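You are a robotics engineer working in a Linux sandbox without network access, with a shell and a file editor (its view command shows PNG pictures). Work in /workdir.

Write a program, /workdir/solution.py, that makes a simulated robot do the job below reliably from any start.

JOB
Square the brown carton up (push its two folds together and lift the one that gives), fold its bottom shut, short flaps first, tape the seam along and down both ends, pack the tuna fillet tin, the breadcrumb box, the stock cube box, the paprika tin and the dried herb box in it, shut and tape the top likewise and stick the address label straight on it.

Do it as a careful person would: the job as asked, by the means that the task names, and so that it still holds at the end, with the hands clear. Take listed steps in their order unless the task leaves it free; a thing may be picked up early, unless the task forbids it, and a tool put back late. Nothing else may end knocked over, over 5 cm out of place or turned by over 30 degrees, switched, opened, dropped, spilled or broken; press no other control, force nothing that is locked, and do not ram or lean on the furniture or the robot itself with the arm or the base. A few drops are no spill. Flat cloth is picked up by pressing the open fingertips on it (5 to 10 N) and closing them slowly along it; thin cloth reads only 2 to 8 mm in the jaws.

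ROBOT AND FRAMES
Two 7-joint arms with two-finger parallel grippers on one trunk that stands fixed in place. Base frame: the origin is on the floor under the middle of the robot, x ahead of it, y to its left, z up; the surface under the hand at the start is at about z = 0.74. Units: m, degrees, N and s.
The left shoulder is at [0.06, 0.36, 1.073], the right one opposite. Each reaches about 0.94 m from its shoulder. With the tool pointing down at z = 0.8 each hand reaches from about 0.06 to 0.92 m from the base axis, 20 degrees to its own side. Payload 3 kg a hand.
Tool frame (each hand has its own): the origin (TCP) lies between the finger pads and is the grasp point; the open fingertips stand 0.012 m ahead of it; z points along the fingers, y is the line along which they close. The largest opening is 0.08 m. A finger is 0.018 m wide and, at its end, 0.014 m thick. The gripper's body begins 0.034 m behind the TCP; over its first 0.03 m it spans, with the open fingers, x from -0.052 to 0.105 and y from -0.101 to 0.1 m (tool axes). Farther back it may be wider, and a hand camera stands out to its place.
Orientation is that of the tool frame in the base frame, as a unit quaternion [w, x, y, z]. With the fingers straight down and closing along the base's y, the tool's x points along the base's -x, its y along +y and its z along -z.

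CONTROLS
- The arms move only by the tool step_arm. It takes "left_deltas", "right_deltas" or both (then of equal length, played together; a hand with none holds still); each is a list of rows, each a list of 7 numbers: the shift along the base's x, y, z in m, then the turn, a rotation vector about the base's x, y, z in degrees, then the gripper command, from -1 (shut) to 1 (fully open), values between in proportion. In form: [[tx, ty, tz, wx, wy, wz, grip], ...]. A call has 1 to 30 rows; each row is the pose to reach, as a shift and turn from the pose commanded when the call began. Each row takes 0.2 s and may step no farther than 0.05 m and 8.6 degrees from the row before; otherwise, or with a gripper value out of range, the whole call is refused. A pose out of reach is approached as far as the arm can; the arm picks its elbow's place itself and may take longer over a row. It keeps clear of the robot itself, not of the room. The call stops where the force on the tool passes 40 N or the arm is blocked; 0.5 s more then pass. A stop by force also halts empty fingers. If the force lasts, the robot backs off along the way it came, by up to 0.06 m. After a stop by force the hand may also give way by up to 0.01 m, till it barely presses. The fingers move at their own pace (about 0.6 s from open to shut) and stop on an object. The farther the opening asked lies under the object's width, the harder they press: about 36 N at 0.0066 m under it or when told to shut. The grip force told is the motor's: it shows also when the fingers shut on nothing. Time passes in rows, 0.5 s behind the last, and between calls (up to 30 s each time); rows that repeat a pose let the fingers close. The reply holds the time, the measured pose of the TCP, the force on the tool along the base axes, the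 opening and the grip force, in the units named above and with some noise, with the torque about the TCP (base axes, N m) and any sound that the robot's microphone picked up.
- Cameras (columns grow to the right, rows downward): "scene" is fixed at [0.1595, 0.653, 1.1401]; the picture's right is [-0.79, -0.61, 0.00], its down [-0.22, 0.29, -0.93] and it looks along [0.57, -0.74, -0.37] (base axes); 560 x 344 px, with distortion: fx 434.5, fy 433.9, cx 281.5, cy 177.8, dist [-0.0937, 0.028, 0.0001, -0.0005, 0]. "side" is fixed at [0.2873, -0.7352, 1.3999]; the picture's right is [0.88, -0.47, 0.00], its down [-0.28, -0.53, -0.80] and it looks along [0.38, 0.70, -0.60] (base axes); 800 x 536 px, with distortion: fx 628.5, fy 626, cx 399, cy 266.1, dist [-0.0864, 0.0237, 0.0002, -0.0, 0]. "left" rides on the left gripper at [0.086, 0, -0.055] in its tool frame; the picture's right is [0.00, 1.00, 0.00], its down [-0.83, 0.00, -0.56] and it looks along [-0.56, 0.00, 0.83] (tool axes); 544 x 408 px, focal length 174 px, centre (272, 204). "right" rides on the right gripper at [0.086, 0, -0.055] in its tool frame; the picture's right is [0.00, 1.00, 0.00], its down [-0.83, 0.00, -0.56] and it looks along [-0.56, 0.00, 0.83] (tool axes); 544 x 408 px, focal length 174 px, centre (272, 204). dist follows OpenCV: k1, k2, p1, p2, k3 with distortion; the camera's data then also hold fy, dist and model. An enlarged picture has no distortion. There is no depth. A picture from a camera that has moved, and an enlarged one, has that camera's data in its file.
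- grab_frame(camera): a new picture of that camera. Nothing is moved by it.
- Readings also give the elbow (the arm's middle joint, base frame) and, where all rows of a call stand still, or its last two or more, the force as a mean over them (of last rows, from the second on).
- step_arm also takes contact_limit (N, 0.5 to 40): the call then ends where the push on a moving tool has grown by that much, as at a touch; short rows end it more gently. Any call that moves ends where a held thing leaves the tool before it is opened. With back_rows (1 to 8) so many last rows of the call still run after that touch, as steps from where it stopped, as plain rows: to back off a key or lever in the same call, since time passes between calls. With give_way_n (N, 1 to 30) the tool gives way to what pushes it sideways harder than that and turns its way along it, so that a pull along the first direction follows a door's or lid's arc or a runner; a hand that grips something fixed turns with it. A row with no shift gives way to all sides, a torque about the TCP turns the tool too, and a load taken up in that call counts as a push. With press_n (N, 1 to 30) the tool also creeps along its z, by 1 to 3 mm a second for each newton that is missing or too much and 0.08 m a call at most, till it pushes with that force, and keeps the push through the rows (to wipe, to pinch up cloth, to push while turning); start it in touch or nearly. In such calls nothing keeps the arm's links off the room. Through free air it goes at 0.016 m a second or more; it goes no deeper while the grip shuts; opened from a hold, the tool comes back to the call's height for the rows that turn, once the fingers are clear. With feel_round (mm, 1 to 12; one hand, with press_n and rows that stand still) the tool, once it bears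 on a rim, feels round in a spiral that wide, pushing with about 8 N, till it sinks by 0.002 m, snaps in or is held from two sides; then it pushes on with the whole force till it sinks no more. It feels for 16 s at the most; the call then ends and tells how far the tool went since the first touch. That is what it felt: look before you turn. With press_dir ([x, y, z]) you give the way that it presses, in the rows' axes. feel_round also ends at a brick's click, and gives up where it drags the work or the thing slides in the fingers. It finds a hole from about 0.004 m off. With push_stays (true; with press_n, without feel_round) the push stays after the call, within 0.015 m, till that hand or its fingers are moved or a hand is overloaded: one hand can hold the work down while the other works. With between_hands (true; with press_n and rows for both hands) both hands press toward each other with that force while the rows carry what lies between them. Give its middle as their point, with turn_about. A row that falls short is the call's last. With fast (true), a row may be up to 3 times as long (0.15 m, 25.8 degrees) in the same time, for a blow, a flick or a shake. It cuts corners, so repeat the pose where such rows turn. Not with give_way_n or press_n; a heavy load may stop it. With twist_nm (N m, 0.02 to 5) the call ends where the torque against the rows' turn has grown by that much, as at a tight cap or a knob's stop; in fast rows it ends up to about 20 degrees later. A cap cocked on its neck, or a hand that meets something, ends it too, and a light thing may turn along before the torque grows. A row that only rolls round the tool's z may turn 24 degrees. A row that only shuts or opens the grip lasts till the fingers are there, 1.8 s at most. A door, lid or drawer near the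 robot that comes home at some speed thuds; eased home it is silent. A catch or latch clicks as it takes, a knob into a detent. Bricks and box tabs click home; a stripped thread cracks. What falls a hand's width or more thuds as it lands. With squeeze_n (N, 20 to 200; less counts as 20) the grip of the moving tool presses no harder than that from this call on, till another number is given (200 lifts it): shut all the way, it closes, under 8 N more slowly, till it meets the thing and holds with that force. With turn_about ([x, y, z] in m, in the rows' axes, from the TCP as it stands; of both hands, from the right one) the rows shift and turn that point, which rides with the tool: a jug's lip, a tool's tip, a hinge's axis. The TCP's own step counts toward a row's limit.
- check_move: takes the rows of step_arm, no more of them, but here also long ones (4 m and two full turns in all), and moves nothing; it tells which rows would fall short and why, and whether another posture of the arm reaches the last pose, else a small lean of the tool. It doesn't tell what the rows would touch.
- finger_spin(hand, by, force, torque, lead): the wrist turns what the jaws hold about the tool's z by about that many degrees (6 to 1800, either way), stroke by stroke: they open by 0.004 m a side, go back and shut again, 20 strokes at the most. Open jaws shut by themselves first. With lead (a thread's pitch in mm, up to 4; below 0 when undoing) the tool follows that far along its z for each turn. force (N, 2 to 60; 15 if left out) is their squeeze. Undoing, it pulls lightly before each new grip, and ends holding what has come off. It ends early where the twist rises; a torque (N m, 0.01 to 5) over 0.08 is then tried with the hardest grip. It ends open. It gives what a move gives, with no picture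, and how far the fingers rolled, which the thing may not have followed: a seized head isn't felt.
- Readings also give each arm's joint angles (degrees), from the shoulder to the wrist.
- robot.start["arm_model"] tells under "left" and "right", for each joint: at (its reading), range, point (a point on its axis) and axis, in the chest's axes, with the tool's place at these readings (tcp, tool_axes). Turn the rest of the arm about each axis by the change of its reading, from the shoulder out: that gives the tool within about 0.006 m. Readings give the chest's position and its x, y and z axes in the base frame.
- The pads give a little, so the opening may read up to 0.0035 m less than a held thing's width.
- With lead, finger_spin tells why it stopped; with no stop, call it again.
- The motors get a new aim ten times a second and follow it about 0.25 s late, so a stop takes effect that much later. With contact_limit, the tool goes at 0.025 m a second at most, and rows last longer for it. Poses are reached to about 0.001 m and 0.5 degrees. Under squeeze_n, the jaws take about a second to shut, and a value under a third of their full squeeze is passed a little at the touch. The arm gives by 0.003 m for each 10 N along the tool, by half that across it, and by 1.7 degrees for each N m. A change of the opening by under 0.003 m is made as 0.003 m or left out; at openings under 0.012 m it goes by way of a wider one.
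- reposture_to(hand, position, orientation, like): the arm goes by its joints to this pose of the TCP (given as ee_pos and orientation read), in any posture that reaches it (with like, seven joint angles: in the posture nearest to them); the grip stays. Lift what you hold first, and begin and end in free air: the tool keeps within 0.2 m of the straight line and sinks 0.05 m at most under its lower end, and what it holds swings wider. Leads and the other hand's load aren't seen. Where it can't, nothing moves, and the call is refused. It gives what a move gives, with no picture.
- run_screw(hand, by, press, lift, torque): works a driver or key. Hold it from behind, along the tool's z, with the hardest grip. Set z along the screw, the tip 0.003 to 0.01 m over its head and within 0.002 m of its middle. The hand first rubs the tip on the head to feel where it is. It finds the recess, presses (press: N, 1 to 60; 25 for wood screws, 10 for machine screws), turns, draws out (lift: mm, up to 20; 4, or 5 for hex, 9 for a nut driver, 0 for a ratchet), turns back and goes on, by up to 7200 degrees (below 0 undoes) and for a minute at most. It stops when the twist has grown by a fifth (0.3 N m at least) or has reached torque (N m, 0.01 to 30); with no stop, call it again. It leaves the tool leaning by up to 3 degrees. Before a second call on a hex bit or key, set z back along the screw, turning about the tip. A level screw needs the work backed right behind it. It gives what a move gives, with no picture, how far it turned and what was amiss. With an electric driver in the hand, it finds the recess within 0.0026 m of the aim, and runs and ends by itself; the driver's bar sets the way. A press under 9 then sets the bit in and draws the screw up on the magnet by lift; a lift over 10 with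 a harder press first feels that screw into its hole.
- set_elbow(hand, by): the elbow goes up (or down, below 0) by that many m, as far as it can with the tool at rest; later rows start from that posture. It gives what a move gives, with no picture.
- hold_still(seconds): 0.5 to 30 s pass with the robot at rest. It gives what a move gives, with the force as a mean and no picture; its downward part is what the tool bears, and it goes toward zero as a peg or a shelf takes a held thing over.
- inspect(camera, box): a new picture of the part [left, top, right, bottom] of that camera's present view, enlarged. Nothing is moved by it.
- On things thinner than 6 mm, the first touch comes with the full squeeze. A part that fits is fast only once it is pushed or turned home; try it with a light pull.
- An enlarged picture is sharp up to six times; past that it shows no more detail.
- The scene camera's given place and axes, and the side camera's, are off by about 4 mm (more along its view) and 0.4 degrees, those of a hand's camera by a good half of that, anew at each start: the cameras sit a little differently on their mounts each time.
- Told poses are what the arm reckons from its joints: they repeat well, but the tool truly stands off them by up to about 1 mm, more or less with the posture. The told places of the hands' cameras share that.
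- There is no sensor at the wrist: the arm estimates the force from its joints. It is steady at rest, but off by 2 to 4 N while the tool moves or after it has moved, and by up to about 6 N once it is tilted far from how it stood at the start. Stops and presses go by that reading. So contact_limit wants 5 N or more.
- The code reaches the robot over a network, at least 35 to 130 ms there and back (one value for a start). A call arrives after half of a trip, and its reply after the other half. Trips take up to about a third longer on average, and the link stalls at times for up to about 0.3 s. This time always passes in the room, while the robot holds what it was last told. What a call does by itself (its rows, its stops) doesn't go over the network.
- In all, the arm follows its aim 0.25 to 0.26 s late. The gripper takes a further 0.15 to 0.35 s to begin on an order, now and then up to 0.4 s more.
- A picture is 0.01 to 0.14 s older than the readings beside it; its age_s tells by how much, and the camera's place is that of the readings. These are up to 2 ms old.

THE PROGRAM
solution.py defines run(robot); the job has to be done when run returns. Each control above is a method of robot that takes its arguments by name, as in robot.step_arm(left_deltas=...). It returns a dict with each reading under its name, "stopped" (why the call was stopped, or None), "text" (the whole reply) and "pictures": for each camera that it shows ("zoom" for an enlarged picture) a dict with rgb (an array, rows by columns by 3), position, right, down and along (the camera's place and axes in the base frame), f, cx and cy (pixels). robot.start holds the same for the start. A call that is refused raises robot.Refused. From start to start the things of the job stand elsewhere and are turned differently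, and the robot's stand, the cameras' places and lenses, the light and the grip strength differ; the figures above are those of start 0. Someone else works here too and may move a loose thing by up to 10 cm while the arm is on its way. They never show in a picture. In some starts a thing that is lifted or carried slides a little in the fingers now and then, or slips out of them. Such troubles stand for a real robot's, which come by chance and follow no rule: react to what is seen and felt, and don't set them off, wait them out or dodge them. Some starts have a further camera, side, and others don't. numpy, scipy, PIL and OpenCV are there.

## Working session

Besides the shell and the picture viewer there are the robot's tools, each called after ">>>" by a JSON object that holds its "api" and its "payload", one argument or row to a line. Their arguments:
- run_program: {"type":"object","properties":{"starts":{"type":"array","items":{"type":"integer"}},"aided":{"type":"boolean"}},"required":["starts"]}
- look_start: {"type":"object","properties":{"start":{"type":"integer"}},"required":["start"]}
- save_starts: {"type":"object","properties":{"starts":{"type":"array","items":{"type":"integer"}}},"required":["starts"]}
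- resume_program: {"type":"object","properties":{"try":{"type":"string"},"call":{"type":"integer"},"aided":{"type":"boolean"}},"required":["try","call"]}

Start 0 reads:
t: 0.0
left_ee_pos: [0.476, 0.237, 1.0185]
left_orientation: [0.0, 0.0, 1.0, 0.0]
left_wrist_force: [0.0, 0.0, 0.0]
left_wrist_torque: [0.0, 0.0, 0.0]
left_opening: 0.0799
left_grasp_force: 0.0
left_joint angles: [8.6, -15.9, 7.8, 144.1, 2.7, 51.6, 14.4]
left_elbow: [0.0511, 0.3499, 1.3989]
right_ee_pos: [0.4983, -0.1902, 0.9782]
right_orientation: [0.0, -0.001, 1.0, 0.0]
right_wrist_force: [0.0, 0.0, 0.0]
right_wrist_torque: [0.0, 0.0, 0.0]
right_opening: 0.0799
right_grasp_force: 0.1
right_joint angles: [15.9, -5.8, 5.3, 140.3, 0.7, 45.5, 20.6]
right_elbow: [0.106, -0.3389, 1.3959]
chest position: [-0.0001, 0.0, 1.073]
chest axes: [[1.0, 0.0004, 0.0], [-0.0004, 1.0, 0.0], [0.0, 0.0, 1.0]]
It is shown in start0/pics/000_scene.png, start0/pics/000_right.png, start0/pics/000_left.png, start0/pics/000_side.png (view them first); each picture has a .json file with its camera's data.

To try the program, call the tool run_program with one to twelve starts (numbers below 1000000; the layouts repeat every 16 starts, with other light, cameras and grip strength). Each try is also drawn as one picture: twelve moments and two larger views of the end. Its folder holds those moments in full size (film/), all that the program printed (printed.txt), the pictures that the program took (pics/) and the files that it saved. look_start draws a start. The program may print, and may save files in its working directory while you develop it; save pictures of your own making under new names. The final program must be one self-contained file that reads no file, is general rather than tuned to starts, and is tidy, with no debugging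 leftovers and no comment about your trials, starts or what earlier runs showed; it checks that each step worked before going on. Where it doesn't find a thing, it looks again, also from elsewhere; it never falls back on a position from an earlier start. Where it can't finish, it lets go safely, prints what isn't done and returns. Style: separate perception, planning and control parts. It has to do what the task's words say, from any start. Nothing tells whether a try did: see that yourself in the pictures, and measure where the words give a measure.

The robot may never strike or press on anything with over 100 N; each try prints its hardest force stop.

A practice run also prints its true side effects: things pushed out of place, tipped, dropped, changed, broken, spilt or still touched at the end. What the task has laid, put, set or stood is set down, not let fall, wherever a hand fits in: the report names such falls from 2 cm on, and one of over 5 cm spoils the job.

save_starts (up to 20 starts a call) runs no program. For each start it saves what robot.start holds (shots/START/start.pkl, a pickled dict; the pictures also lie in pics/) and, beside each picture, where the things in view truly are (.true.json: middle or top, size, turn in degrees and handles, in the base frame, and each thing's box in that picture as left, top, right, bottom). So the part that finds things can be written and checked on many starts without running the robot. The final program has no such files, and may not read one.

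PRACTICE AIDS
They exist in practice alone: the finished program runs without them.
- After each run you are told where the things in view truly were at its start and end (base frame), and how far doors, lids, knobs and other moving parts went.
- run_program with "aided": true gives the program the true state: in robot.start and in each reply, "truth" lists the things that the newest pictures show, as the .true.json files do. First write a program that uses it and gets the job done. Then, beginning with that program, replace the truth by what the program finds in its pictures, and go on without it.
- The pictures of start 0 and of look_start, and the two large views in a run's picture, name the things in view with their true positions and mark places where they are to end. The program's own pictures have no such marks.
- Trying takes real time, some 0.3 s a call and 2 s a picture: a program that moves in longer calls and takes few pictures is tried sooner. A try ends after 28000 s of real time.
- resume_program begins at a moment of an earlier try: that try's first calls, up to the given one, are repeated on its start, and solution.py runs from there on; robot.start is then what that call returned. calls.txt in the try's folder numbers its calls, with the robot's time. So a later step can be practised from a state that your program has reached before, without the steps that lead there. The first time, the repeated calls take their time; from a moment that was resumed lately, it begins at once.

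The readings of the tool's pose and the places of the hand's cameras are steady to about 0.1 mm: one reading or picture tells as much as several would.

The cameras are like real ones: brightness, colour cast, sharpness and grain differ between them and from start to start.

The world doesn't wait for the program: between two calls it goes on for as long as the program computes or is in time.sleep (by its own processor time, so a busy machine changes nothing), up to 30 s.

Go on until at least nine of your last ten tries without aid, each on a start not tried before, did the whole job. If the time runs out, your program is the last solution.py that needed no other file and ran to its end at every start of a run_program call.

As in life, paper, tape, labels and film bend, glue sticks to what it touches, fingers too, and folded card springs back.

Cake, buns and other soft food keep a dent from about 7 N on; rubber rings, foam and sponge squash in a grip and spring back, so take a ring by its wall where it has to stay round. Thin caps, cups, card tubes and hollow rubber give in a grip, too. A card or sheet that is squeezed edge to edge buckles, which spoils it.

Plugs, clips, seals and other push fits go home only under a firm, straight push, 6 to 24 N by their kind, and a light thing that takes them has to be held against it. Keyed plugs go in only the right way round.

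```bash
cd /workdir && ls -laR . | head -50 && cat start0/pics/*.json | head -100; nproc; free -g; python3 -V
```

```text
.:
total 16
drwxr-xr-x  4 agent agent 4096 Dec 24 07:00 .
drwxr-xr-x 22 root  root  4096 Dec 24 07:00 ..
drwxr-xr-x  2 agent agent 4096 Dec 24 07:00 pics
drwxr-xr-x  3 agent agent 4096 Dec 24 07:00 start0

./pics:
total 8
drwxr-xr-x 2 agent agent 4096 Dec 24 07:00 .
drwxr-xr-x 4 agent agent 4096 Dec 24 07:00 ..

./start0:
total 12
drwxr-xr-x 3 agent agent 4096 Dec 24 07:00 .
drwxr-xr-x 4 agent agent 4096 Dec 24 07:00 ..
drwxr-xr-x 2 agent agent 4096 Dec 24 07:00 pics

./start0/pics:
total 1552
drwxr-xr-x 2 agent agent   4096 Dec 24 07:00 .
drwxr-xr-x 3 agent agent   4096 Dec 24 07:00 ..
-rw-r--r-- 1 agent agent    196 Jan  1  1970 000_left.json
-rw-r--r-- 1 agent agent 356105 Jan  1  1970 000_left.png
-rw-r--r-- 1 agent agent    197 Jan  1  1970 000_right.json
-rw-r--r-- 1 agent agent 317769 Jan  1  1970 000_right.png
-rw-r--r-- 1 agent agent    276 Jan  1  1970 000_scene.json
-rw-r--r-- 1 agent agent 313758 Jan  1  1970 000_scene.png
-rw-r--r-- 1 agent agent    275 Jan  1  1970 000_side.json
-rw-r--r-- 1 agent agent 573204 Jan  1  1970 000_side.png
{"position": [0.3907, 0.2371, 1.0726], "right": [0.0018, 1.0, -0.0008], "down": [0.8261, -0.001, 0.5635], "along": [0.5635, -0.0016, -0.8261], "f": 174.3, "cx": 272.0, "cy": 204.0, "age_s": 0.046}{"position": [0.4133, -0.1901, 1.0324], "right": [0.0006, 1.0, -0.0011], "down": [0.8263, 0.0001, 0.5633], "along": [0.5633, -0.0013, -0.8263], "f": 174.3, "cx": 272.0, "cy": 204.0, "age_s": 0.037}{"position": [0.1595, 0.653, 1.1401], "right": [-0.7936, -0.6084, 0.0], "down": [-0.2229, 0.2908, -0.9305], "along": [0.5661, -0.7384, -0.3664], "f": 434.5, "cx": 281.5, "cy": 177.8, "fy": 433.9, "dist": [-0.0937, 0.028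, 0.0001, -0.0005, 0], "model": "radial", "age_s": 0.044}{"position": [0.2873, -0.7352, 1.3999], "right": [0.8815, -0.4722, 0.0], "down": [-0.2847, -0.5314, -0.7979], "along": [0.3768, 0.7033, -0.6028], "f": 628.5, "cx": 399.0, "cy": 266.1, "fy": 626.0, "dist": [-0.0864, 0.0237, 0.0002, -0.0, 0], "model": "radial", "age_s": 0.046}2
               total        used        free      shared  buff/cache   available
Mem:               3           0           3           0           0           3
Swap:              0           0           0
Python 3.13.15
```

View /workdir/start0/pics/000_scene.png

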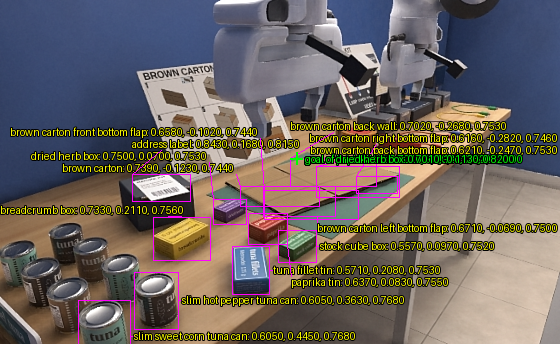

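View /workdir/start0/pics/000_side.png

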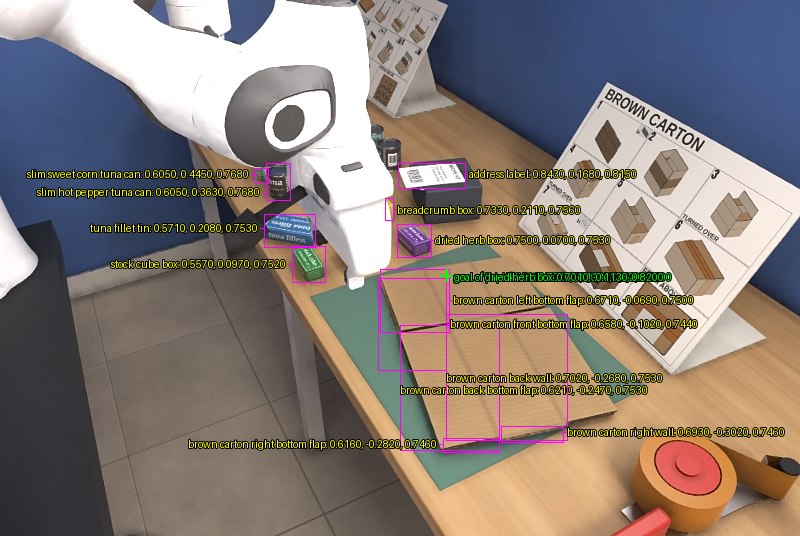

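View /workdir/start0/pics/000_left.png

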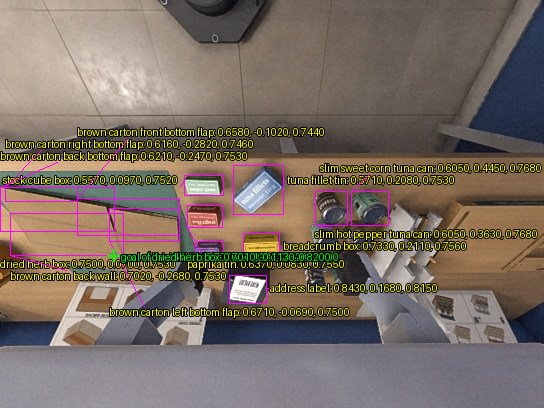

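View /workdir/start0/pics/000_right.png

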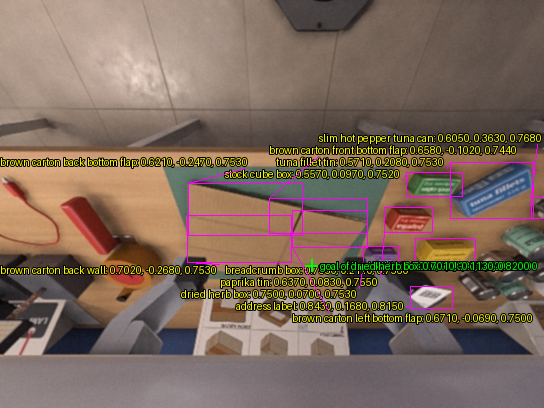

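>>> {"api": "save_starts", "payload": {
  "starts": [0,1,2,3,4,5,6,7,8,9,10,11,12,13,14,15]
}}

```text
shots/0: start.pkl, pics/000_scene.true.json, pics/000_right.true.json, pics/000_left.true.json, pics/000_side.true.json
shots/1: start.pkl, pics/000_scene.true.json, pics/000_right.true.json, pics/000_left.true.json, pics/000_side.true.json
shots/2: start.pkl, pics/000_scene.true.json, pics/000_right.true.json, pics/000_left.true.json, pics/000_side.true.json
shots/3: start.pkl, pics/000_scene.true.json, pics/000_right.true.json, pics/000_left.true.json, pics/000_side.true.json
shots/4: start.pkl, pics/000_scene.true.json, pics/000_right.true.json, pics/000_left.true.json, pics/000_side.true.json
shots/5: start.pkl, pics/000_scene.true.json, pics/000_right.true.json, pics/000_left.true.json, pics/000_side.true.json
shots/6: start.pkl, pics/000_scene.true.json, pics/000_right.true.json, pics/000_left.true.json, pics/000_side.true.json
shots/7: start.pkl, pics/000_scene.true.json, pics/000_right.true.json, pics/000_left.true.json, pics/000_side.true.json
shots/8: start.pkl, pics/000_scene.true.json, pics/000_right.true.json, pics/000_left.true.json, pics/000_side.true.json
shots/9: start.pkl, pics/000_scene.true.json, pics/000_right.true.json, pics/000_left.true.json, pics/000_side.true.json
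shots/10: start.pkl, pics/000_scene.true.json, pics/000_right.true.json, pics/000_left.true.json, pics/000_side.true.json
shots/11: start.pkl, pics/000_scene.true.json, pics/000_right.true.json, pics/000_left.true.json, pics/000_side.true.json
shots/12: start.pkl, pics/000_scene.true.json, pics/000_right.true.json, pics/000_left.true.json, pics/000_side.true.json
shots/13: start.pkl, pics/000_scene.true.json, pics/000_right.true.json, pics/000_left.true.json, pics/000_side.true.json
shots/14: start.pkl, pics/000_scene.true.json, pics/000_right.true.json, pics/000_left.true.json, pics/000_side.true.json
shots/15: start.pkl, pics/000_scene.true.json, pics/000_right.true.json, pics/000_left.true.json, pics/000_side.true.json
```

```bash
cd /workdir && ls shots/0 shots/0/pics; python3 -c "
import json
for c in ['scene','side','left','right']:
    d=json.load(open(f'shots/0/pics/000_{c}.true.json'))
    print(c, type(d))
    for t in (d if isinstance(d,list) else d.items()): print('  ',t)
"; python3 -c "
import pickle
d=pickle.load(open('shots/0/start.pkl','rb'))
for k,v in d.items():
    if k!='pictures': print(k, v)
"; pip list 2>/dev/null
```

```text
shots/0:
pics
start.pkl

shots/0/pics:
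000_left.json
000_left.png
000_left.true.json
000_right.json
000_right.png
000_right.true.json
000_scene.json
000_scene.png
000_scene.true.json
000_side.json
000_side.png
000_side.true.json
scene <class 'dict'>
   ('time_s', 0.0)
   ('things', [{'name': 'brown carton', 'centre': [0.739, -0.123, 0.744], 'size': [0.22, 0.091, 0.004], 'yaw': -105.0, 'tilt': 0, 'foot_top_z': [0.742, 0.745], 'box': [240, 186, 319, 206]}, {'name': 'tuna fillet tin', 'centre': [0.571, 0.208, 0.753], 'size': [0.1, 0.055, 0.027], 'yaw': 135.0, 'tilt': 0, 'foot_top_z': [0.74, 0.767], 'box': [232, 246, 269, 294]}, {'name': 'brown carton inside', 'top': [0.701, -0.113, 0.82], 'size': [0.208, 0.138], 'yaw': -105.0}, {'name': 'breadcrumb box', 'centre': [0.733, 0.211, 0.756], 'size': [0.088, 0.052, 0.032], 'yaw': 93.0, 'tilt': 0, 'foot_top_z': [0.74, 0.772], 'box': [153, 217, 210, 260]}, {'name': 'stock cube box', 'centre': [0.557, 0.097, 0.752], 'size': [0.068, 0.034, 0.024], 'yaw': -92.0, 'tilt': 0, 'foot_top_z': [0.74, 0.764], 'box': [278, 230, 316, 262]}, {'name': 'paprika tin', 'centre': [0.637, 0.083, 0.755], 'size': [0.066, 0.042, 0.03], 'yaw': -93.0, 'tilt': 0, 'foot_top_z': [0.74, 0.77], 'box': [248, 213, 287, 244]}, {'name': 'dried herb box', 'centre': [0.75, 0.07, 0.753], 'size': [0.06, 0.036, 0.026], 'yaw': -89.0, 'tilt': 0, 'foot_top_z': [0.74, 0.766], 'box': [213, 199, 246, 224]}, {'name': 'address label', 'centre': [0.843, 0.168, 0.815], 'size': [0.076, 0.114, 0.0], 'yaw': -107.0, 'tilt': 0, 'foot_top_z': [0.814, 0.816], 'box': [132, 174, 190, 201]}, {'name': 'brown carton back bottom flap', 'centre': [0.621, -0.247, 0.753], 'handles': [[0.583, -0.274, 0.753]], 'moves': 'turns', 'axis': [-0.25, -0.97, 0.0], 'pivot': [0.657, -0.257, 0.753], 'now': 0.0, 'shut_open': [90.0, 0.0], 'box': [316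, 166, 399, 197]}, {'name': 'brown carton right bottom flap', 'centre': [0.616, -0.282, 0.746], 'handles': [[0.593, -0.252, 0.746]], 'moves': 'turns', 'axis': [0.25, 0.97, -0.03], 'pivot': [0.652, -0.292, 0.746], 'now': -0.0, 'shut_open': [90.0, 0.0], 'box': [356, 176, 397, 193]}, {'name': 'brown carton front bottom flap', 'centre': [0.658, -0.102, 0.744], 'handles': [[0.638, -0.06, 0.744]], 'moves': 'turns', 'axis': [0.25, 0.97, 0.0], 'pivot': [0.695, -0.112, 0.744], 'now': 0.0, 'shut_open': [90.0, 0.0], 'box': [264, 190, 358, 219]}, {'name': 'slim hot pepper tuna can', 'centre': [0.605, 0.363, 0.768], 'size': [0.053, 0.053, 0.056], 'yaw': -65.0, 'tilt': 0, 'foot_top_z': [0.74, 0.796], 'box': [134, 272, 178, 329]}, {'name': 'brown carton left bottom flap', 'centre': [0.671, -0.069, 0.75], 'handles': [[0.636, -0.085, 0.751]], 'moves': 'turns', 'axis': [-0.25, -0.97, 0.03], 'pivot': [0.708, -0.079, 0.75], 'now': 0.0, 'shut_open': [90.0, 0.0], 'box': [263, 186, 335, 216]}, {'name': 'brown carton back wall', 'centre': [0.702, -0.268, 0.753], 'moves': 'turns', 'axis': [-0.97, 0.25, 0.0], 'pivot': [0.674, -0.375, 0.751], 'now': 178.0, 'shut_open': [90.0, 0.0], 'box': [290, 158, 376, 186]}, {'name': 'brown carton right wall', 'centre': [0.693, -0.302, 0.746], 'moves': 'turns', 'axis': [-0.97, 0.25, 0.0], 'pivot': [0.712, -0.23, 0.745], 'now': 2.0, 'shut_open': [90.0, 0.0]}, {'name': 'slim sweet corn tuna can', 'centre': [0.605, 0.445, 0.768], 'size': [0.053, 0.053, 0.056], 'yaw': -125.0, 'tilt': 0, 'foot_top_z': [0.74, 0.796], 'box': [78, 300, 130, 361]}])
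side <class 'dict'>
   ('time_s', 0.0)
   ('things', [{'name': 'brown carton', 'centre': [0.739, -0.123, 0.744], 'size': [0.22, 0.091, 0.004], 'yaw': -105.0, 'tilt': 0, 'foot_top_z': [0.742, 0.745]}, {'name': 'tuna fillet tin', 'centre': [0.571, 0.208, 0.753], 'size': [0.1, 0.055, 0.027], 'yaw': 135.0, 'tilt': 0, 'foot_top_z': [0.74, 0.767], 'box': [264, 214, 315, 247]}, {'name': 'brown carton inside', 'top': [0.701, -0.113, 0.82], 'size': [0.208, 0.138], 'yaw': -105.0}, {'name': 'breadcrumb box', 'centre': [0.733, 0.211, 0.756], 'size': [0.088, 0.052, 0.032], 'yaw': 93.0, 'tilt': 0, 'foot_top_z': [0.74, 0.772], 'box': [385, 198, 393, 220]}, {'name': 'stock cube box', 'centre': [0.557, 0.097, 0.752], 'size': [0.068, 0.034, 0.024], 'yaw': -92.0, 'tilt': 0, 'foot_top_z': [0.74, 0.764], 'box': [292, 246, 325, 282]}, {'name': 'paprika tin', 'centre': [0.637, 0.083, 0.755], 'size': [0.066, 0.042, 0.03], 'yaw': -93.0, 'tilt': 0, 'foot_top_z': [0.74, 0.77]}, {'name': 'dried herb box', 'centre': [0.75, 0.07, 0.753], 'size': [0.06, 0.036, 0.026], 'yaw': -89.0, 'tilt': 0, 'foot_top_z': [0.74, 0.766], 'box': [397, 224, 431, 257]}, {'name': 'address label', 'centre': [0.843, 0.168, 0.815], 'size': [0.076, 0.114, 0.0], 'yaw': -107.0, 'tilt': 0, 'foot_top_z': [0.814, 0.816], 'box': [398, 163, 465, 188]}, {'name': 'brown carton back bottom flap', 'centre': [0.621, -0.247, 0.753], 'handles': [[0.583, -0.274, 0.753]], 'moves': 'turns', 'axis': [-0.25, -0.97, 0.0], 'pivot': [0.657, -0.257, 0.753], 'now': 0.0, 'shut_open': [90.0, 0.0], 'box': [400, 325, 499, 450]}, {'name': 'brown carton right bottom flap', 'centre': [0.616, -0.282, 0.746], 'handles': [[0.593, -0.252, 0.746]], 'moves': 'turns', 'axis': [0.25, 0.97, -0.03], 'pivot': [0.652, -0.292, 0.746], 'now': -0.0, 'shut_open': [90.0, 0.0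], 'box': [443, 438, 499, 452]}, {'name': 'brown carton front bottom flap', 'centre': [0.658, -0.102, 0.744], 'handles': [[0.638, -0.06, 0.744]], 'moves': 'turns', 'axis': [0.25, 0.97, 0.0], 'pivot': [0.695, -0.112, 0.744], 'now': 0.0, 'shut_open': [90.0, 0.0], 'box': [378, 278, 446, 370]}, {'name': 'slim hot pepper tuna can', 'centre': [0.605, 0.363, 0.768], 'size': [0.053, 0.053, 0.056], 'yaw': -65.0, 'tilt': 0, 'foot_top_z': [0.74, 0.796], 'box': [266, 163, 290, 200]}, {'name': 'brown carton left bottom flap', 'centre': [0.671, -0.069, 0.75], 'handles': [[0.636, -0.085, 0.751]], 'moves': 'turns', 'axis': [-0.25, -0.97, 0.03], 'pivot': [0.708, -0.079, 0.75], 'now': 0.0, 'shut_open': [90.0, 0.0], 'box': [380, 269, 449, 332]}, {'name': 'brown carton back wall', 'centre': [0.702, -0.268, 0.753], 'moves': 'turns', 'axis': [-0.97, 0.25, 0.0], 'pivot': [0.674, -0.375, 0.751], 'now': 178.0, 'shut_open': [90.0, 0.0], 'box': [446, 314, 567, 440]}, {'name': 'brown carton right wall', 'centre': [0.693, -0.302, 0.746], 'moves': 'turns', 'axis': [-0.97, 0.25, 0.0], 'pivot': [0.712, -0.23, 0.745], 'now': 2.0, 'shut_open': [90.0, 0.0], 'box': [501, 426, 563, 442]}, {'name': 'slim sweet corn tuna can', 'centre': [0.605, 0.445, 0.768], 'size': [0.053, 0.053, 0.056], 'yaw': -125.0, 'tilt': 0, 'foot_top_z': [0.74, 0.796], 'box': [255, 168, 268, 183]}])
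left <class 'dict'>
   ('time_s', 0.0)
   ('things', [{'name': 'brown carton', 'centre': [0.739, -0.123, 0.744], 'size': [0.22, 0.091, 0.004], 'yaw': -105.0, 'tilt': 0, 'foot_top_z': [0.742, 0.745]}, {'name': 'tuna fillet tin', 'centre': [0.571, 0.208, 0.753], 'size': [0.1, 0.055, 0.027], 'yaw': 135.0, 'tilt': 0, 'foot_top_z': [0.74, 0.767], 'box': [233, 165, 283, 214]}, {'name': 'brown carton inside', 'top': [0.701, -0.113, 0.82], 'size': [0.208, 0.138], 'yaw': -105.0}, {'name': 'breadcrumb box', 'centre': [0.733, 0.211, 0.756], 'size': [0.088, 0.052, 0.032], 'yaw': 93.0, 'tilt': 0, 'foot_top_z': [0.74, 0.772], 'box': [243, 233, 279, 257]}, {'name': 'stock cube box', 'centre': [0.557, 0.097, 0.752], 'size': [0.068, 0.034, 0.024], 'yaw': -92.0, 'tilt': 0, 'foot_top_z': [0.74, 0.764], 'box': [184, 175, 223, 195]}, {'name': 'paprika tin', 'centre': [0.637, 0.083, 0.755], 'size': [0.066, 0.042, 0.03], 'yaw': -93.0, 'tilt': 0, 'foot_top_z': [0.74, 0.77], 'box': [187, 205, 222, 227]}, {'name': 'dried herb box', 'centre': [0.75, 0.07, 0.753], 'size': [0.06, 0.036, 0.026], 'yaw': -89.0, 'tilt': 0, 'foot_top_z': [0.74, 0.766], 'box': [195, 241, 223, 257]}, {'name': 'address label', 'centre': [0.843, 0.168, 0.815], 'size': [0.076, 0.114, 0.0], 'yaw': -107.0, 'tilt': 0, 'foot_top_z': [0.814, 0.816], 'box': [229, 275, 266, 303]}, {'name': 'brown carton back bottom flap', 'centre': [0.621, -0.247, 0.753], 'handles': [[0.583, -0.274, 0.753]], 'moves': 'turns', 'axis': [-0.25, -0.97, 0.0], 'pivot': [0.657, -0.257, 0.753], 'now': 0.0, 'shut_open': [90.0, 0.0], 'box': [0, 187, 114, 231]}, {'name': 'brown carton right bottom flap', 'centre': [0.616, -0.282, 0.746], 'handles': [[0.593, -0.252, 0.746]], 'moves': 'turns', 'axis': [0.25, 0.97, -0.03], 'pivot': [0.652, -0.292, 0.746], 'now':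 -0.0, 'shut_open': [90.0, 0.0], 'box': [5, 187, 77, 201]}, {'name': 'brown carton front bottom flap', 'centre': [0.658, -0.102, 0.744], 'handles': [[0.638, -0.06, 0.744]], 'moves': 'turns', 'axis': [0.25, 0.97, 0.0], 'pivot': [0.695, -0.112, 0.744], 'now': 0.0, 'shut_open': [90.0, 0.0], 'box': [77, 198, 179, 235]}, {'name': 'slim hot pepper tuna can', 'centre': [0.605, 0.363, 0.768], 'size': [0.053, 0.053, 0.056], 'yaw': -65.0, 'tilt': 0, 'foot_top_z': [0.74, 0.796], 'box': [315, 191, 347, 225]}, {'name': 'brown carton left bottom flap', 'centre': [0.671, -0.069, 0.75], 'handles': [[0.636, -0.085, 0.751]], 'moves': 'turns', 'axis': [-0.25, -0.97, 0.03], 'pivot': [0.708, -0.079, 0.75], 'now': 0.0, 'shut_open': [90.0, 0.0], 'box': [109, 208, 179, 241]}, {'name': 'brown carton back wall', 'centre': [0.702, -0.268, 0.753], 'moves': 'turns', 'axis': [-0.97, 0.25, 0.0], 'pivot': [0.674, -0.375, 0.751], 'now': 178.0, 'shut_open': [90.0, 0.0], 'box': [10, 213, 123, 255]}, {'name': 'brown carton right wall', 'centre': [0.693, -0.302, 0.746], 'moves': 'turns', 'axis': [-0.97, 0.25, 0.0], 'pivot': [0.712, -0.23, 0.745], 'now': 2.0, 'shut_open': [90.0, 0.0]}, {'name': 'slim sweet corn tuna can', 'centre': [0.605, 0.445, 0.768], 'size': [0.053, 0.053, 0.056], 'yaw': -125.0, 'tilt': 0, 'foot_top_z': [0.74, 0.796], 'box': [351, 191, 388, 225]}])
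right <class 'dict'>
   ('time_s', 0.0)
   ('things', [{'name': 'brown carton', 'centre': [0.739, -0.123, 0.744], 'size': [0.22, 0.091, 0.004], 'yaw': -105.0, 'tilt': 0, 'foot_top_z': [0.742, 0.745]}, {'name': 'tuna fillet tin', 'centre': [0.571, 0.208, 0.753], 'size': [0.1, 0.055, 0.027], 'yaw': 135.0, 'tilt': 0, 'foot_top_z': [0.74, 0.767], 'box': [450, 162, 533, 218]}, {'name': 'brown carton inside', 'top': [0.701, -0.113, 0.82], 'size': [0.208, 0.138], 'yaw': -105.0}, {'name': 'breadcrumb box', 'centre': [0.733, 0.211, 0.756], 'size': [0.088, 0.052, 0.032], 'yaw': 93.0, 'tilt': 0, 'foot_top_z': [0.74, 0.772], 'box': [415, 238, 475, 265]}, {'name': 'stock cube box', 'centre': [0.557, 0.097, 0.752], 'size': [0.068, 0.034, 0.024], 'yaw': -92.0, 'tilt': 0, 'foot_top_z': [0.74, 0.764], 'box': [406, 172, 462, 196]}, {'name': 'paprika tin', 'centre': [0.637, 0.083, 0.755], 'size': [0.066, 0.042, 0.03], 'yaw': -93.0, 'tilt': 0, 'foot_top_z': [0.74, 0.77], 'box': [384, 207, 432, 232]}, {'name': 'dried herb box', 'centre': [0.75, 0.07, 0.753], 'size': [0.06, 0.036, 0.026], 'yaw': -89.0, 'tilt': 0, 'foot_top_z': [0.74, 0.766], 'box': [363, 246, 398, 264]}, {'name': 'address label', 'centre': [0.843, 0.168, 0.815], 'size': [0.076, 0.114, 0.0], 'yaw': -107.0, 'tilt': 0, 'foot_top_z': [0.814, 0.816], 'box': [410, 286, 452, 308]}, {'name': 'brown carton back bottom flap', 'centre': [0.621, -0.247, 0.753], 'handles': [[0.583, -0.274, 0.753]], 'moves': 'turns', 'axis': [-0.25, -0.97, 0.0], 'pivot': [0.657, -0.257, 0.753], 'now': 0.0, 'shut_open': [90.0, 0.0], 'box': [188, 183, 302, 235]}, {'name': 'brown carton right bottom flap', 'centre': [0.616, -0.282, 0.746], 'handles': [[0.593, -0.252, 0.746]], 'moves': 'turns', 'axis': [0.25, 0.97, -0.03], 'pivot': [0.652, -0.292, 0.746], 'now':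 -0.0, 'shut_open': [90.0, 0.0]}, {'name': 'brown carton front bottom flap', 'centre': [0.658, -0.102, 0.744], 'handles': [[0.638, -0.06, 0.744]], 'moves': 'turns', 'axis': [0.25, 0.97, 0.0], 'pivot': [0.695, -0.112, 0.744], 'now': 0.0, 'shut_open': [90.0, 0.0], 'box': [269, 198, 367, 233]}, {'name': 'slim hot pepper tuna can', 'centre': [0.605, 0.363, 0.768], 'size': [0.053, 0.053, 0.056], 'yaw': -65.0, 'tilt': 0, 'foot_top_z': [0.74, 0.796], 'box': [531, 197, 544, 218]}, {'name': 'brown carton left bottom flap', 'centre': [0.671, -0.069, 0.75], 'handles': [[0.636, -0.085, 0.751]], 'moves': 'turns', 'axis': [-0.25, -0.97, 0.03], 'pivot': [0.708, -0.079, 0.75], 'now': 0.0, 'shut_open': [90.0, 0.0], 'box': [292, 210, 367, 247]}, {'name': 'brown carton back wall', 'centre': [0.702, -0.268, 0.753], 'moves': 'turns', 'axis': [-0.97, 0.25, 0.0], 'pivot': [0.674, -0.375, 0.751], 'now': 178.0, 'shut_open': [90.0, 0.0], 'box': [187, 215, 291, 262]}, {'name': 'brown carton right wall', 'centre': [0.693, -0.302, 0.746], 'moves': 'turns', 'axis': [-0.97, 0.25, 0.0], 'pivot': [0.712, -0.23, 0.745], 'now': 2.0, 'shut_open': [90.0, 0.0]}, {'name': 'slim sweet corn tuna can', 'centre': [0.605, 0.445, 0.768], 'size': [0.053, 0.053, 0.056], 'yaw': -125.0, 'tilt': 0, 'foot_top_z': [0.74, 0.796]}])
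stopped None
text t: 0.0
left_ee_pos: [0.476, 0.237, 1.0185]
left_orientation: [0.0, 0.0, 1.0, 0.0]
left_wrist_force: [0.0, 0.0, 0.0]
left_wrist_torque: [0.0, 0.0, 0.0]
left_opening: 0.0799
left_grasp_force: 0.0
left_joint angles: [8.6, -15.9, 7.8, 144.1, 2.7, 51.6, 14.4]
left_elbow: [0.0511, 0.3499, 1.3989]
right_ee_pos: [0.4983, -0.1902, 0.9782]
right_orientation: [0.0, -0.001, 1.0, 0.0]
right_wrist_force: [0.0, 0.0, 0.0]
right_wrist_torque: [0.0, 0.0, 0.0]
right_opening: 0.0799
right_grasp_force: 0.1
right_joint angles: [15.9, -5.8, 5.3, 140.3, 0.7, 45.5, 20.6]
right_elbow: [0.106, -0.3389, 1.3959]
chest position: [-0.0001, 0.0, 1.073]
chest axes: [[1.0, 0.0004, 0.0], [-0.0004, 1.0, 0.0], [0.0, 0.0, 1.0]]
t 0.0
left_ee_pos [0.476, 0.237, 1.0185]
left_orientation [0.0, 0.0, 1.0, 0.0]
left_wrist_force [0.0, 0.0, 0.0]
left_wrist_torque [0.0, 0.0, 0.0]
left_opening 0.0799
left_grasp_force 0.0
left_joint angles [8.6, -15.9, 7.8, 144.1, 2.7, 51.6, 14.4]
left_elbow [0.0511, 0.3499, 1.3989]
right_ee_pos [0.4983, -0.1902, 0.9782]
right_orientation [0.0, -0.001, 1.0, 0.0]
right_wrist_force [0.0, 0.0, 0.0]
right_wrist_torque [0.0, 0.0, 0.0]
right_opening 0.0799
right_grasp_force 0.1
right_joint angles [15.9, -5.8, 5.3, 140.3, 0.7, 45.5, 20.6]
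right_elbow [0.106, -0.3389, 1.3959]
chest position [-0.0001, 0.0, 1.073]
chest axes [[1.0, 0.0004, 0.0], [-0.0004, 1.0, 0.0], [0.0, 0.0, 1.0]]
arm_model {'left': {'at': [8.59, -15.85, 7.83, 144.14, 2.71, 51.59, 14.43], 'range': [[-164.0, 164.0], [-99.0, 99.0], [-164.0, 164.0], [6.0, 174.0], [-164.0, 164.0], [-33.0, 179.0], [-209.0, 119.0]], 'point': [[0.06, 0.36, 0.0], [0.06, 0.36, 0.0], [-0.0254, 0.3729, 0.304], [0.0507, 0.35, 0.3263], [0.3907, 0.2585, 0.1524], [0.3907, 0.2585, 0.1524], [0.476, 0.2366, 0.0454]], 'axis': [[0.0, 0.0, -1.0], [0.1493, 0.9888, 0.0], [0.2701, -0.0408, -0.962], [0.2775, 0.96, 0.0372], [-0.759, 0.1953, 0.6211], [0.2494, 0.9684, 0.0002], [-0.0002, -0.0001, 1.0]], 'slides': [False, False, False, False, False, False, False], 'tcp': [0.476, 0.2366, -0.0546], 'tool_axes': [[-1.0, 0.0001, -0.0002], [0.0001, 1.0, 0.0001], [0.0002, 0.0001, -1.0]]}, 'right': {'at': [15.89, -5.78, 5.26, 140.3, 0.74, 45.48, 20.57], 'range': [[-164.0, 164.0], [-99.0, 99.0], [-164.0, 164.0], [6.0, 174.0], [-164.0, 164.0], [-33.0, 179.0], [-209.0, 119.0]], 'point': [[0.06, -0.36, 0.0], [0.06, -0.36, 0.0], [0.0294, -0.3687, 0.3144], [0.1059, -0.3391, 0.3227], [0.4159, -0.2214, 0.1121], [0.4159, -0.2214, 0.1121], [0.4982, -0.1904, 0.0051]], 'axis': [[0.0, 0.0, 1.0], [-0.2738, 0.9618, 0.0], [-0.0969, -0.0276, 0.9949], [-0.3604, 0.9327, -0.0092], [0.6672, 0.2509, -0.7014], [-0.352, 0.936, -0.0001], [-0.0002, -0.0002, -1.0]], 'slides': [False, False, False, False, False, False, False], 'tcp': [0.4982, -0.1904, -0.0949], 'tool_axes': [[-1.0, -0.0008, 0.0002], [-0.0008, 1.0, -0.0002], [-0.0002, -0.0002, -1.0]]}}
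```

```bash
cd /workdir && mkdir -p v && cat > mont.py <<'E'
import sys, glob
from PIL import Image, ImageDraw
def montage(files, out, cols=4, w=480, labels=None):
    ims=[Image.open(f).convert('RGB') for f in files]
    h=max(int(i.height*w/i.width) for i in ims)
    rows=(len(ims)+cols-1)//cols
    M=Image.new('RGB',(cols*w,rows*h))
    for k,i in enumerate(ims):
        i=i.resize((w,int(i.height*w/i.width)),Image.LANCZOS)
        ImageDraw.Draw(i).text((3,3),labels[k] if labels else '/'.join(files[k].split('/')[-3:]),fill=(255,255,0))
        M.paste(i,((k%cols)*w,(k//cols)*h))
    M.save(out)
if __name__=='__main__':
    montage(sys.argv[4:],sys.argv[1],int(sys.argv[2]),int(sys.argv[3]))
E
python3 mont.py v/side_a.png 3 640 shots/{0,1,2,3,4,5}/pics/000_side.png; python3 mont.py v/right_a.png 4 500 shots/{0,1,2,3,4,5,6,7,8,9,10,11,12,13,14,15}/pics/000_right.png; python3 - <<'E'
import json,glob
for s in range(16):
    T={}
    for c in ['scene','side','left','right']:
        d=json.load(open(f'/workdir/shots/{s}/pics/000_{c}.true.json'))
        for t in d['things']: T[t['name']]=t
    print(s)
    for n,t in T.items():
        if 'flap' in n or 'wall' in n: continue
        print('    ',n,t.get('centre',t.get('top')),t['size'],t['yaw'])
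E
```

```text
0
     brown carton [0.739, -0.123, 0.744] [0.22, 0.091, 0.004] -105.0
     tuna fillet tin [0.571, 0.208, 0.753] [0.1, 0.055, 0.027] 135.0
     brown carton inside [0.701, -0.113, 0.82] [0.208, 0.138] -105.0
     breadcrumb box [0.733, 0.211, 0.756] [0.088, 0.052, 0.032] 93.0
     stock cube box [0.557, 0.097, 0.752] [0.068, 0.034, 0.024] -92.0
     paprika tin [0.637, 0.083, 0.755] [0.066, 0.042, 0.03] -93.0
     dried herb box [0.75, 0.07, 0.753] [0.06, 0.036, 0.026] -89.0
     address label [0.843, 0.168, 0.815] [0.076, 0.114, 0.0] -107.0
     slim hot pepper tuna can [0.605, 0.363, 0.768] [0.053, 0.053, 0.056] -65.0
     slim sweet corn tuna can [0.605, 0.445, 0.768] [0.053, 0.053, 0.056] -125.0
1
     brown carton [0.673, -0.21, 0.744] [0.22, 0.091, 0.004] -84.0
     tuna fillet tin [0.571, 0.124, 0.753] [0.1, 0.055, 0.027] -96.0
     brown carton inside [0.634, -0.214, 0.82] [0.208, 0.138] -84.0
     breadcrumb box [0.705, 0.108, 0.756] [0.088, 0.052, 0.032] -94.0
     stock cube box [0.563, -0.001, 0.752] [0.068, 0.034, 0.024] -91.0
     paprika tin [0.633, 0.008, 0.755] [0.066, 0.042, 0.03] -75.0
     dried herb box [0.736, 0.013, 0.753] [0.06, 0.036, 0.026] -85.0
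     address label [0.839, 0.1, 0.815] [0.076, 0.114, 0.0] -114.0
     slim hot pepper tuna can [0.605, 0.263, 0.768] [0.053, 0.053, 0.056] -65.0
     slim sweet corn tuna can [0.605, 0.345, 0.768] [0.053, 0.053, 0.056] -125.0
2
     brown carton [0.71, -0.24, 0.744] [0.22, 0.091, 0.004] -57.0
     tuna fillet tin [0.567, 0.155, 0.753] [0.1, 0.055, 0.027] 94.0
     brown carton inside [0.677, -0.262, 0.82] [0.208, 0.138] -57.0
     breadcrumb box [0.68, 0.085, 0.756] [0.088, 0.052, 0.032] -113.0
     stock cube box [0.661, -0.015, 0.752] [0.068, 0.034, 0.024] 171.0
     paprika tin [0.803, 0.175, 0.755] [0.066, 0.042, 0.03] 84.0
     dried herb box [0.556, 0.008, 0.753] [0.06, 0.036, 0.026] 7.0
     address label [0.785, 0.039, 0.815] [0.076, 0.114, 0.0] -101.0
     slim hot pepper tuna can [0.605, 0.263, 0.768] [0.053, 0.053, 0.056] -65.0
     slim sweet corn tuna can [0.688, 0.263, 0.768] [0.053, 0.053, 0.056] -65.0
     label feeder [0.81, 0.034, 0.777] [0.12, 0.118, 0.075] -101.0
     slim sweet pepper tuna can [0.771, 0.263, 0.768] [0.053, 0.053, 0.056] -125.0
3
     brown carton [0.683, -0.232, 0.744] [0.22, 0.091, 0.004] -100.0
     tuna fillet tin [0.588, 0.155, 0.753] [0.1, 0.055, 0.027] 34.0
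     brown carton inside [0.644, -0.225, 0.82] [0.208, 0.138] -100.0
     breadcrumb box [0.712, 0.149, 0.756] [0.088, 0.052, 0.032] -67.0
     stock cube box [0.562, 0.043, 0.752] [0.068, 0.034, 0.024] -84.0
     paprika tin [0.717, 0.021, 0.755] [0.066, 0.042, 0.03] -124.0
     dried herb box [0.882, -0.127, 0.754] [0.06, 0.036, 0.026] -59.0
     address label [0.85, 0.066, 0.815] [0.076, 0.114, 0.0] -77.0
     slim sweet corn tuna can [0.605, 0.345, 0.768] [0.053, 0.053, 0.056] -125.0
     slim hot pepper tuna can [0.605, 0.263, 0.768] [0.053, 0.053, 0.056] -65.0
     slim sweet pepper tuna can [0.688, 0.345, 0.768] [0.053, 0.053, 0.056] -45.0
4
     brown carton [0.693, -0.178, 0.744] [0.22, 0.091, 0.004] -62.0
     tuna fillet tin [0.589, 0.153, 0.753] [0.1, 0.055, 0.027] 93.0
     brown carton inside [0.658, -0.196, 0.82] [0.208, 0.138] -62.0
     breadcrumb box [0.671, 0.191, 0.756] [0.088, 0.052, 0.032] -101.0
     stock cube box [0.557, 0.036, 0.752] [0.068, 0.034, 0.024] -88.0
     paprika tin [0.644, 0.052, 0.755] [0.066, 0.042, 0.03] -87.0
     dried herb box [0.724, 0.049, 0.753] [0.06, 0.036, 0.026] -106.0
     address label [0.852, 0.086, 0.815] [0.076, 0.114, 0.0] -68.0
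     slim hot pepper tuna can [0.605, 0.313, 0.768] [0.053, 0.053, 0.056] -65.0
     slim sweet corn tuna can [0.688, 0.313, 0.768] [0.053, 0.053, 0.056] -65.0
5
     brown carton [0.621, -0.209, 0.744] [0.22, 0.091, 0.004] -83.0
     tuna fillet tin [0.585, 0.136, 0.753] [0.1, 0.055, 0.027] -82.0
     brown carton inside [0.582, -0.214, 0.82] [0.208, 0.138] -83.0
     breadcrumb box [0.678, 0.098, 0.756] [0.088, 0.052, 0.032] -71.0
     stock cube box [0.554, 0.002, 0.752] [0.068, 0.034, 0.024] 50.0
     paprika tin [0.643, -0.012, 0.755] [0.066, 0.042, 0.03] 77.0
     dried herb box [0.71, -0.005, 0.753] [0.06, 0.036, 0.026] -88.0
     address label [0.796, 0.097, 0.815] [0.076, 0.114, 0.0] -109.0
     slim hot pepper tuna can [0.605, 0.263, 0.768] [0.053, 0.053, 0.056] -65.0
     slim sweet corn tuna can [0.605, 0.345, 0.768] [0.053, 0.053, 0.056] -125.0
6
     brown carton [0.659, -0.235, 0.744] [0.22, 0.091, 0.004] -106.0
     tuna fillet tin [0.569, 0.104, 0.753] [0.1, 0.055, 0.027] -80.0
     brown carton inside [0.621, -0.224, 0.82] [0.208, 0.138] -106.0
     breadcrumb box [0.697, 0.166, 0.756] [0.088, 0.052, 0.032] -19.0
     stock cube box [0.537, -0.009, 0.752] [0.068, 0.034, 0.024] -64.0
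     paprika tin [0.761, -0.068, 0.757] [0.066, 0.042, 0.03] -178.0
     dried herb box [0.68, 0.047, 0.753] [0.06, 0.036, 0.026] 168.0
     address label [0.83, 0.069, 0.815] [0.076, 0.114, 0.0] -78.0
     slim hot pepper tuna can [0.605, 0.263, 0.768] [0.053, 0.053, 0.056] -65.0
     slim sweet corn tuna can [0.605, 0.345, 0.768] [0.053, 0.053, 0.056] -125.0
7
     brown carton [0.701, -0.222, 0.744] [0.22, 0.091, 0.004] -92.0
     tuna fillet tin [0.568, 0.157, 0.753] [0.1, 0.055, 0.027] -89.0
     brown carton inside [0.661, -0.22, 0.82] [0.208, 0.138] -92.0
     breadcrumb box [0.674, 0.133, 0.756] [0.088, 0.052, 0.032] -71.0
     stock cube box [0.582, 0.056, 0.752] [0.068, 0.034, 0.024] -86.0
     paprika tin [0.662, 0.029, 0.755] [0.066, 0.042, 0.03] -92.0
     dried herb box [0.76, -0.009, 0.753] [0.06, 0.036, 0.026] -92.0
     address label [0.853, 0.043, 0.815] [0.076, 0.114, 0.0] -111.0
     slim hot pepper tuna can [0.605, 0.263, 0.768] [0.053, 0.053, 0.056] -65.0
     slim sweet corn tuna can [0.688, 0.263, 0.768] [0.053, 0.053, 0.056] -65.0
8
     brown carton [0.636, -0.11, 0.744] [0.22, 0.091, 0.004] -80.0
     tuna fillet tin [0.563, 0.253, 0.753] [0.1, 0.055, 0.027] -81.0
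     brown carton inside [0.597, -0.117, 0.82] [0.208, 0.138] -80.0
     breadcrumb box [0.673, 0.251, 0.756] [0.088, 0.052, 0.032] 54.0
     stock cube box [0.57, 0.125, 0.752] [0.068, 0.034, 0.024] -85.0
     paprika tin [0.658, 0.085, 0.755] [0.066, 0.042, 0.03] -112.0
     dried herb box [0.812, 0.249, 0.753] [0.06, 0.036, 0.026] 90.0
     address label [0.833, 0.127, 0.815] [0.076, 0.114, 0.0] -109.0
     slim hot pepper tuna can [0.605, 0.363, 0.768] [0.053, 0.053, 0.056] -65.0
     slim sweet corn tuna can [0.688, 0.363, 0.768] [0.053, 0.053, 0.056] -65.0
9
     brown carton [0.653, -0.238, 0.744] [0.22, 0.091, 0.004] -65.0
     tuna fillet tin [0.6, 0.126, 0.753] [0.1, 0.055, 0.027] -72.0
     brown carton inside [0.617, -0.254, 0.82] [0.208, 0.138] -65.0
     breadcrumb box [0.714, 0.103, 0.756] [0.088, 0.052, 0.032] -109.0
     stock cube box [0.562, 0.006, 0.752] [0.068, 0.034, 0.024] 157.0
     paprika tin [0.642, -0.015, 0.755] [0.066, 0.042, 0.03] -99.0
     dried herb box [0.723, -0.014, 0.753] [0.06, 0.036, 0.026] 32.0
     address label [0.858, 0.052, 0.815] [0.076, 0.114, 0.0] -102.0
     slim hot pepper tuna can [0.771, 0.345, 0.768] [0.053, 0.053, 0.056] -45.0
     slim sweet corn tuna can [0.605, 0.345, 0.768] [0.053, 0.053, 0.056] -125.0
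     slim sweet pepper tuna can [0.688, 0.345, 0.768] [0.053, 0.053, 0.056] -45.0
10
     brown carton [0.698, -0.211, 0.744] [0.22, 0.091, 0.004] -55.0
     tuna fillet tin [0.602, 0.142, 0.753] [0.1, 0.055, 0.027] 106.0
     brown carton inside [0.666, -0.233, 0.82] [0.208, 0.138] -55.0
     breadcrumb box [0.802, 0.146, 0.756] [0.088, 0.052, 0.032] 141.0
     stock cube box [0.558, 0.019, 0.752] [0.068, 0.034, 0.024] -132.0
     paprika tin [0.643, 0.001, 0.755] [0.066, 0.042, 0.03] -112.0
     dried herb box [0.756, -0.004, 0.753] [0.06, 0.036, 0.026] -99.0
     address label [0.864, 0.004, 0.815] [0.076, 0.114, 0.0] -104.0
     slim hot pepper tuna can [0.605, 0.263, 0.768] [0.053, 0.053, 0.056] -65.0
     slim sweet corn tuna can [0.688, 0.263, 0.768] [0.053, 0.053, 0.056] -65.0
11
     brown carton [0.675, -0.288, 0.744] [0.22, 0.091, 0.004] -69.0
     tuna fillet tin [0.668, 0.066, 0.753] [0.1, 0.055, 0.027] -104.0
     brown carton inside [0.638, -0.302, 0.82] [0.208, 0.138] -69.0
     breadcrumb box [0.868, 0.083, 0.756] [0.088, 0.052, 0.032] -29.0
     stock cube box [0.564, -0.014, 0.752] [0.068, 0.034, 0.024] -113.0
     paprika tin [0.662, -0.07, 0.755] [0.066, 0.042, 0.03] -114.0
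     dried herb box [0.753, -0.055, 0.753] [0.06, 0.036, 0.026] -115.0
     address label [0.842, -0.043, 0.815] [0.076, 0.114, 0.0] -90.0
12
     brown carton [0.678, -0.299, 0.744] [0.22, 0.091, 0.004] -106.0
     tuna fillet tin [0.596, 0.073, 0.753] [0.1, 0.055, 0.027] -79.0
     brown carton inside [0.64, -0.288, 0.82] [0.208, 0.138] -106.0
     breadcrumb box [0.712, 0.04, 0.756] [0.088, 0.052, 0.032] 124.0
     stock cube box [0.845, 0.116, 0.752] [0.068, 0.034, 0.024] 122.0
     paprika tin [0.572, -0.064, 0.755] [0.066, 0.042, 0.03] 25.0
     dried herb box [0.734, -0.083, 0.753] [0.06, 0.036, 0.026] -177.0
     address label [0.817, -0.008, 0.815] [0.076, 0.114, 0.0] -91.0
13
     brown carton [0.752, -0.209, 0.744] [0.22, 0.091, 0.004] -93.0
     tuna fillet tin [0.575, 0.111, 0.753] [0.1, 0.055, 0.027] -83.0
     brown carton inside [0.713, -0.207, 0.82] [0.208, 0.138] -93.0
     breadcrumb box [0.672, 0.137, 0.756] [0.088, 0.052, 0.032] -65.0
     stock cube box [0.71, 0.022, 0.752] [0.068, 0.034, 0.024] -50.0
     paprika tin [0.608, -0.023, 0.755] [0.066, 0.042, 0.03] 4.0
     dried herb box [0.78, 0.153, 0.753] [0.06, 0.036, 0.026] -176.0
     address label [0.84, 0.001, 0.815] [0.076, 0.114, 0.0] -101.0
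     slim hot pepper tuna can [0.605, 0.263, 0.768] [0.053, 0.053, 0.056] -65.0
     slim sweet corn tuna can [0.605, 0.345, 0.768] [0.053, 0.053, 0.056] -125.0
     slim sweet pepper tuna can [0.771, 0.263, 0.768] [0.053, 0.053, 0.056] -125.0
14
     brown carton [0.692, -0.336, 0.744] [0.22, 0.091, 0.004] -90.0
     tuna fillet tin [0.591, 0.018, 0.753] [0.1, 0.055, 0.027] -126.0
     brown carton inside [0.652, -0.336, 0.82] [0.208, 0.138] -90.0
     breadcrumb box [0.708, 0.046, 0.756] [0.088, 0.052, 0.032] -103.0
     stock cube box [0.546, -0.128, 0.752] [0.068, 0.034, 0.024] -86.0
     paprika tin [0.61, -0.102, 0.755] [0.066, 0.042, 0.03] 83.0
     dried herb box [0.75, -0.07, 0.753] [0.06, 0.036, 0.026] -74.0
     address label [0.838, -0.078, 0.815] [0.076, 0.114, 0.0] -103.0
     stepped side [0.735, 0.41, 0.835] [0.21, 0.009, 0.175] 0.0
15
     brown carton [0.701, -0.223, 0.744] [0.22, 0.091, 0.004] -95.0
     tuna fillet tin [0.57, 0.141, 0.753] [0.1, 0.055, 0.027] -54.0
     brown carton inside [0.662, -0.22, 0.82] [0.208, 0.138] -95.0
     breadcrumb box [0.76, 0.144, 0.756] [0.088, 0.052, 0.032] 14.0
     stock cube box [0.573, -0.025, 0.752] [0.068, 0.034, 0.024] 66.0
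     paprika tin [0.655, -0.015, 0.755] [0.066, 0.042, 0.03] 88.0
     dried herb box [0.714, 0.023, 0.753] [0.06, 0.036, 0.026] -86.0
     address label [0.819, 0.014, 0.815] [0.076, 0.114, 0.0] -77.0
     slim hot pepper tuna can [0.605, 0.263, 0.768] [0.053, 0.053, 0.056] -65.0
```

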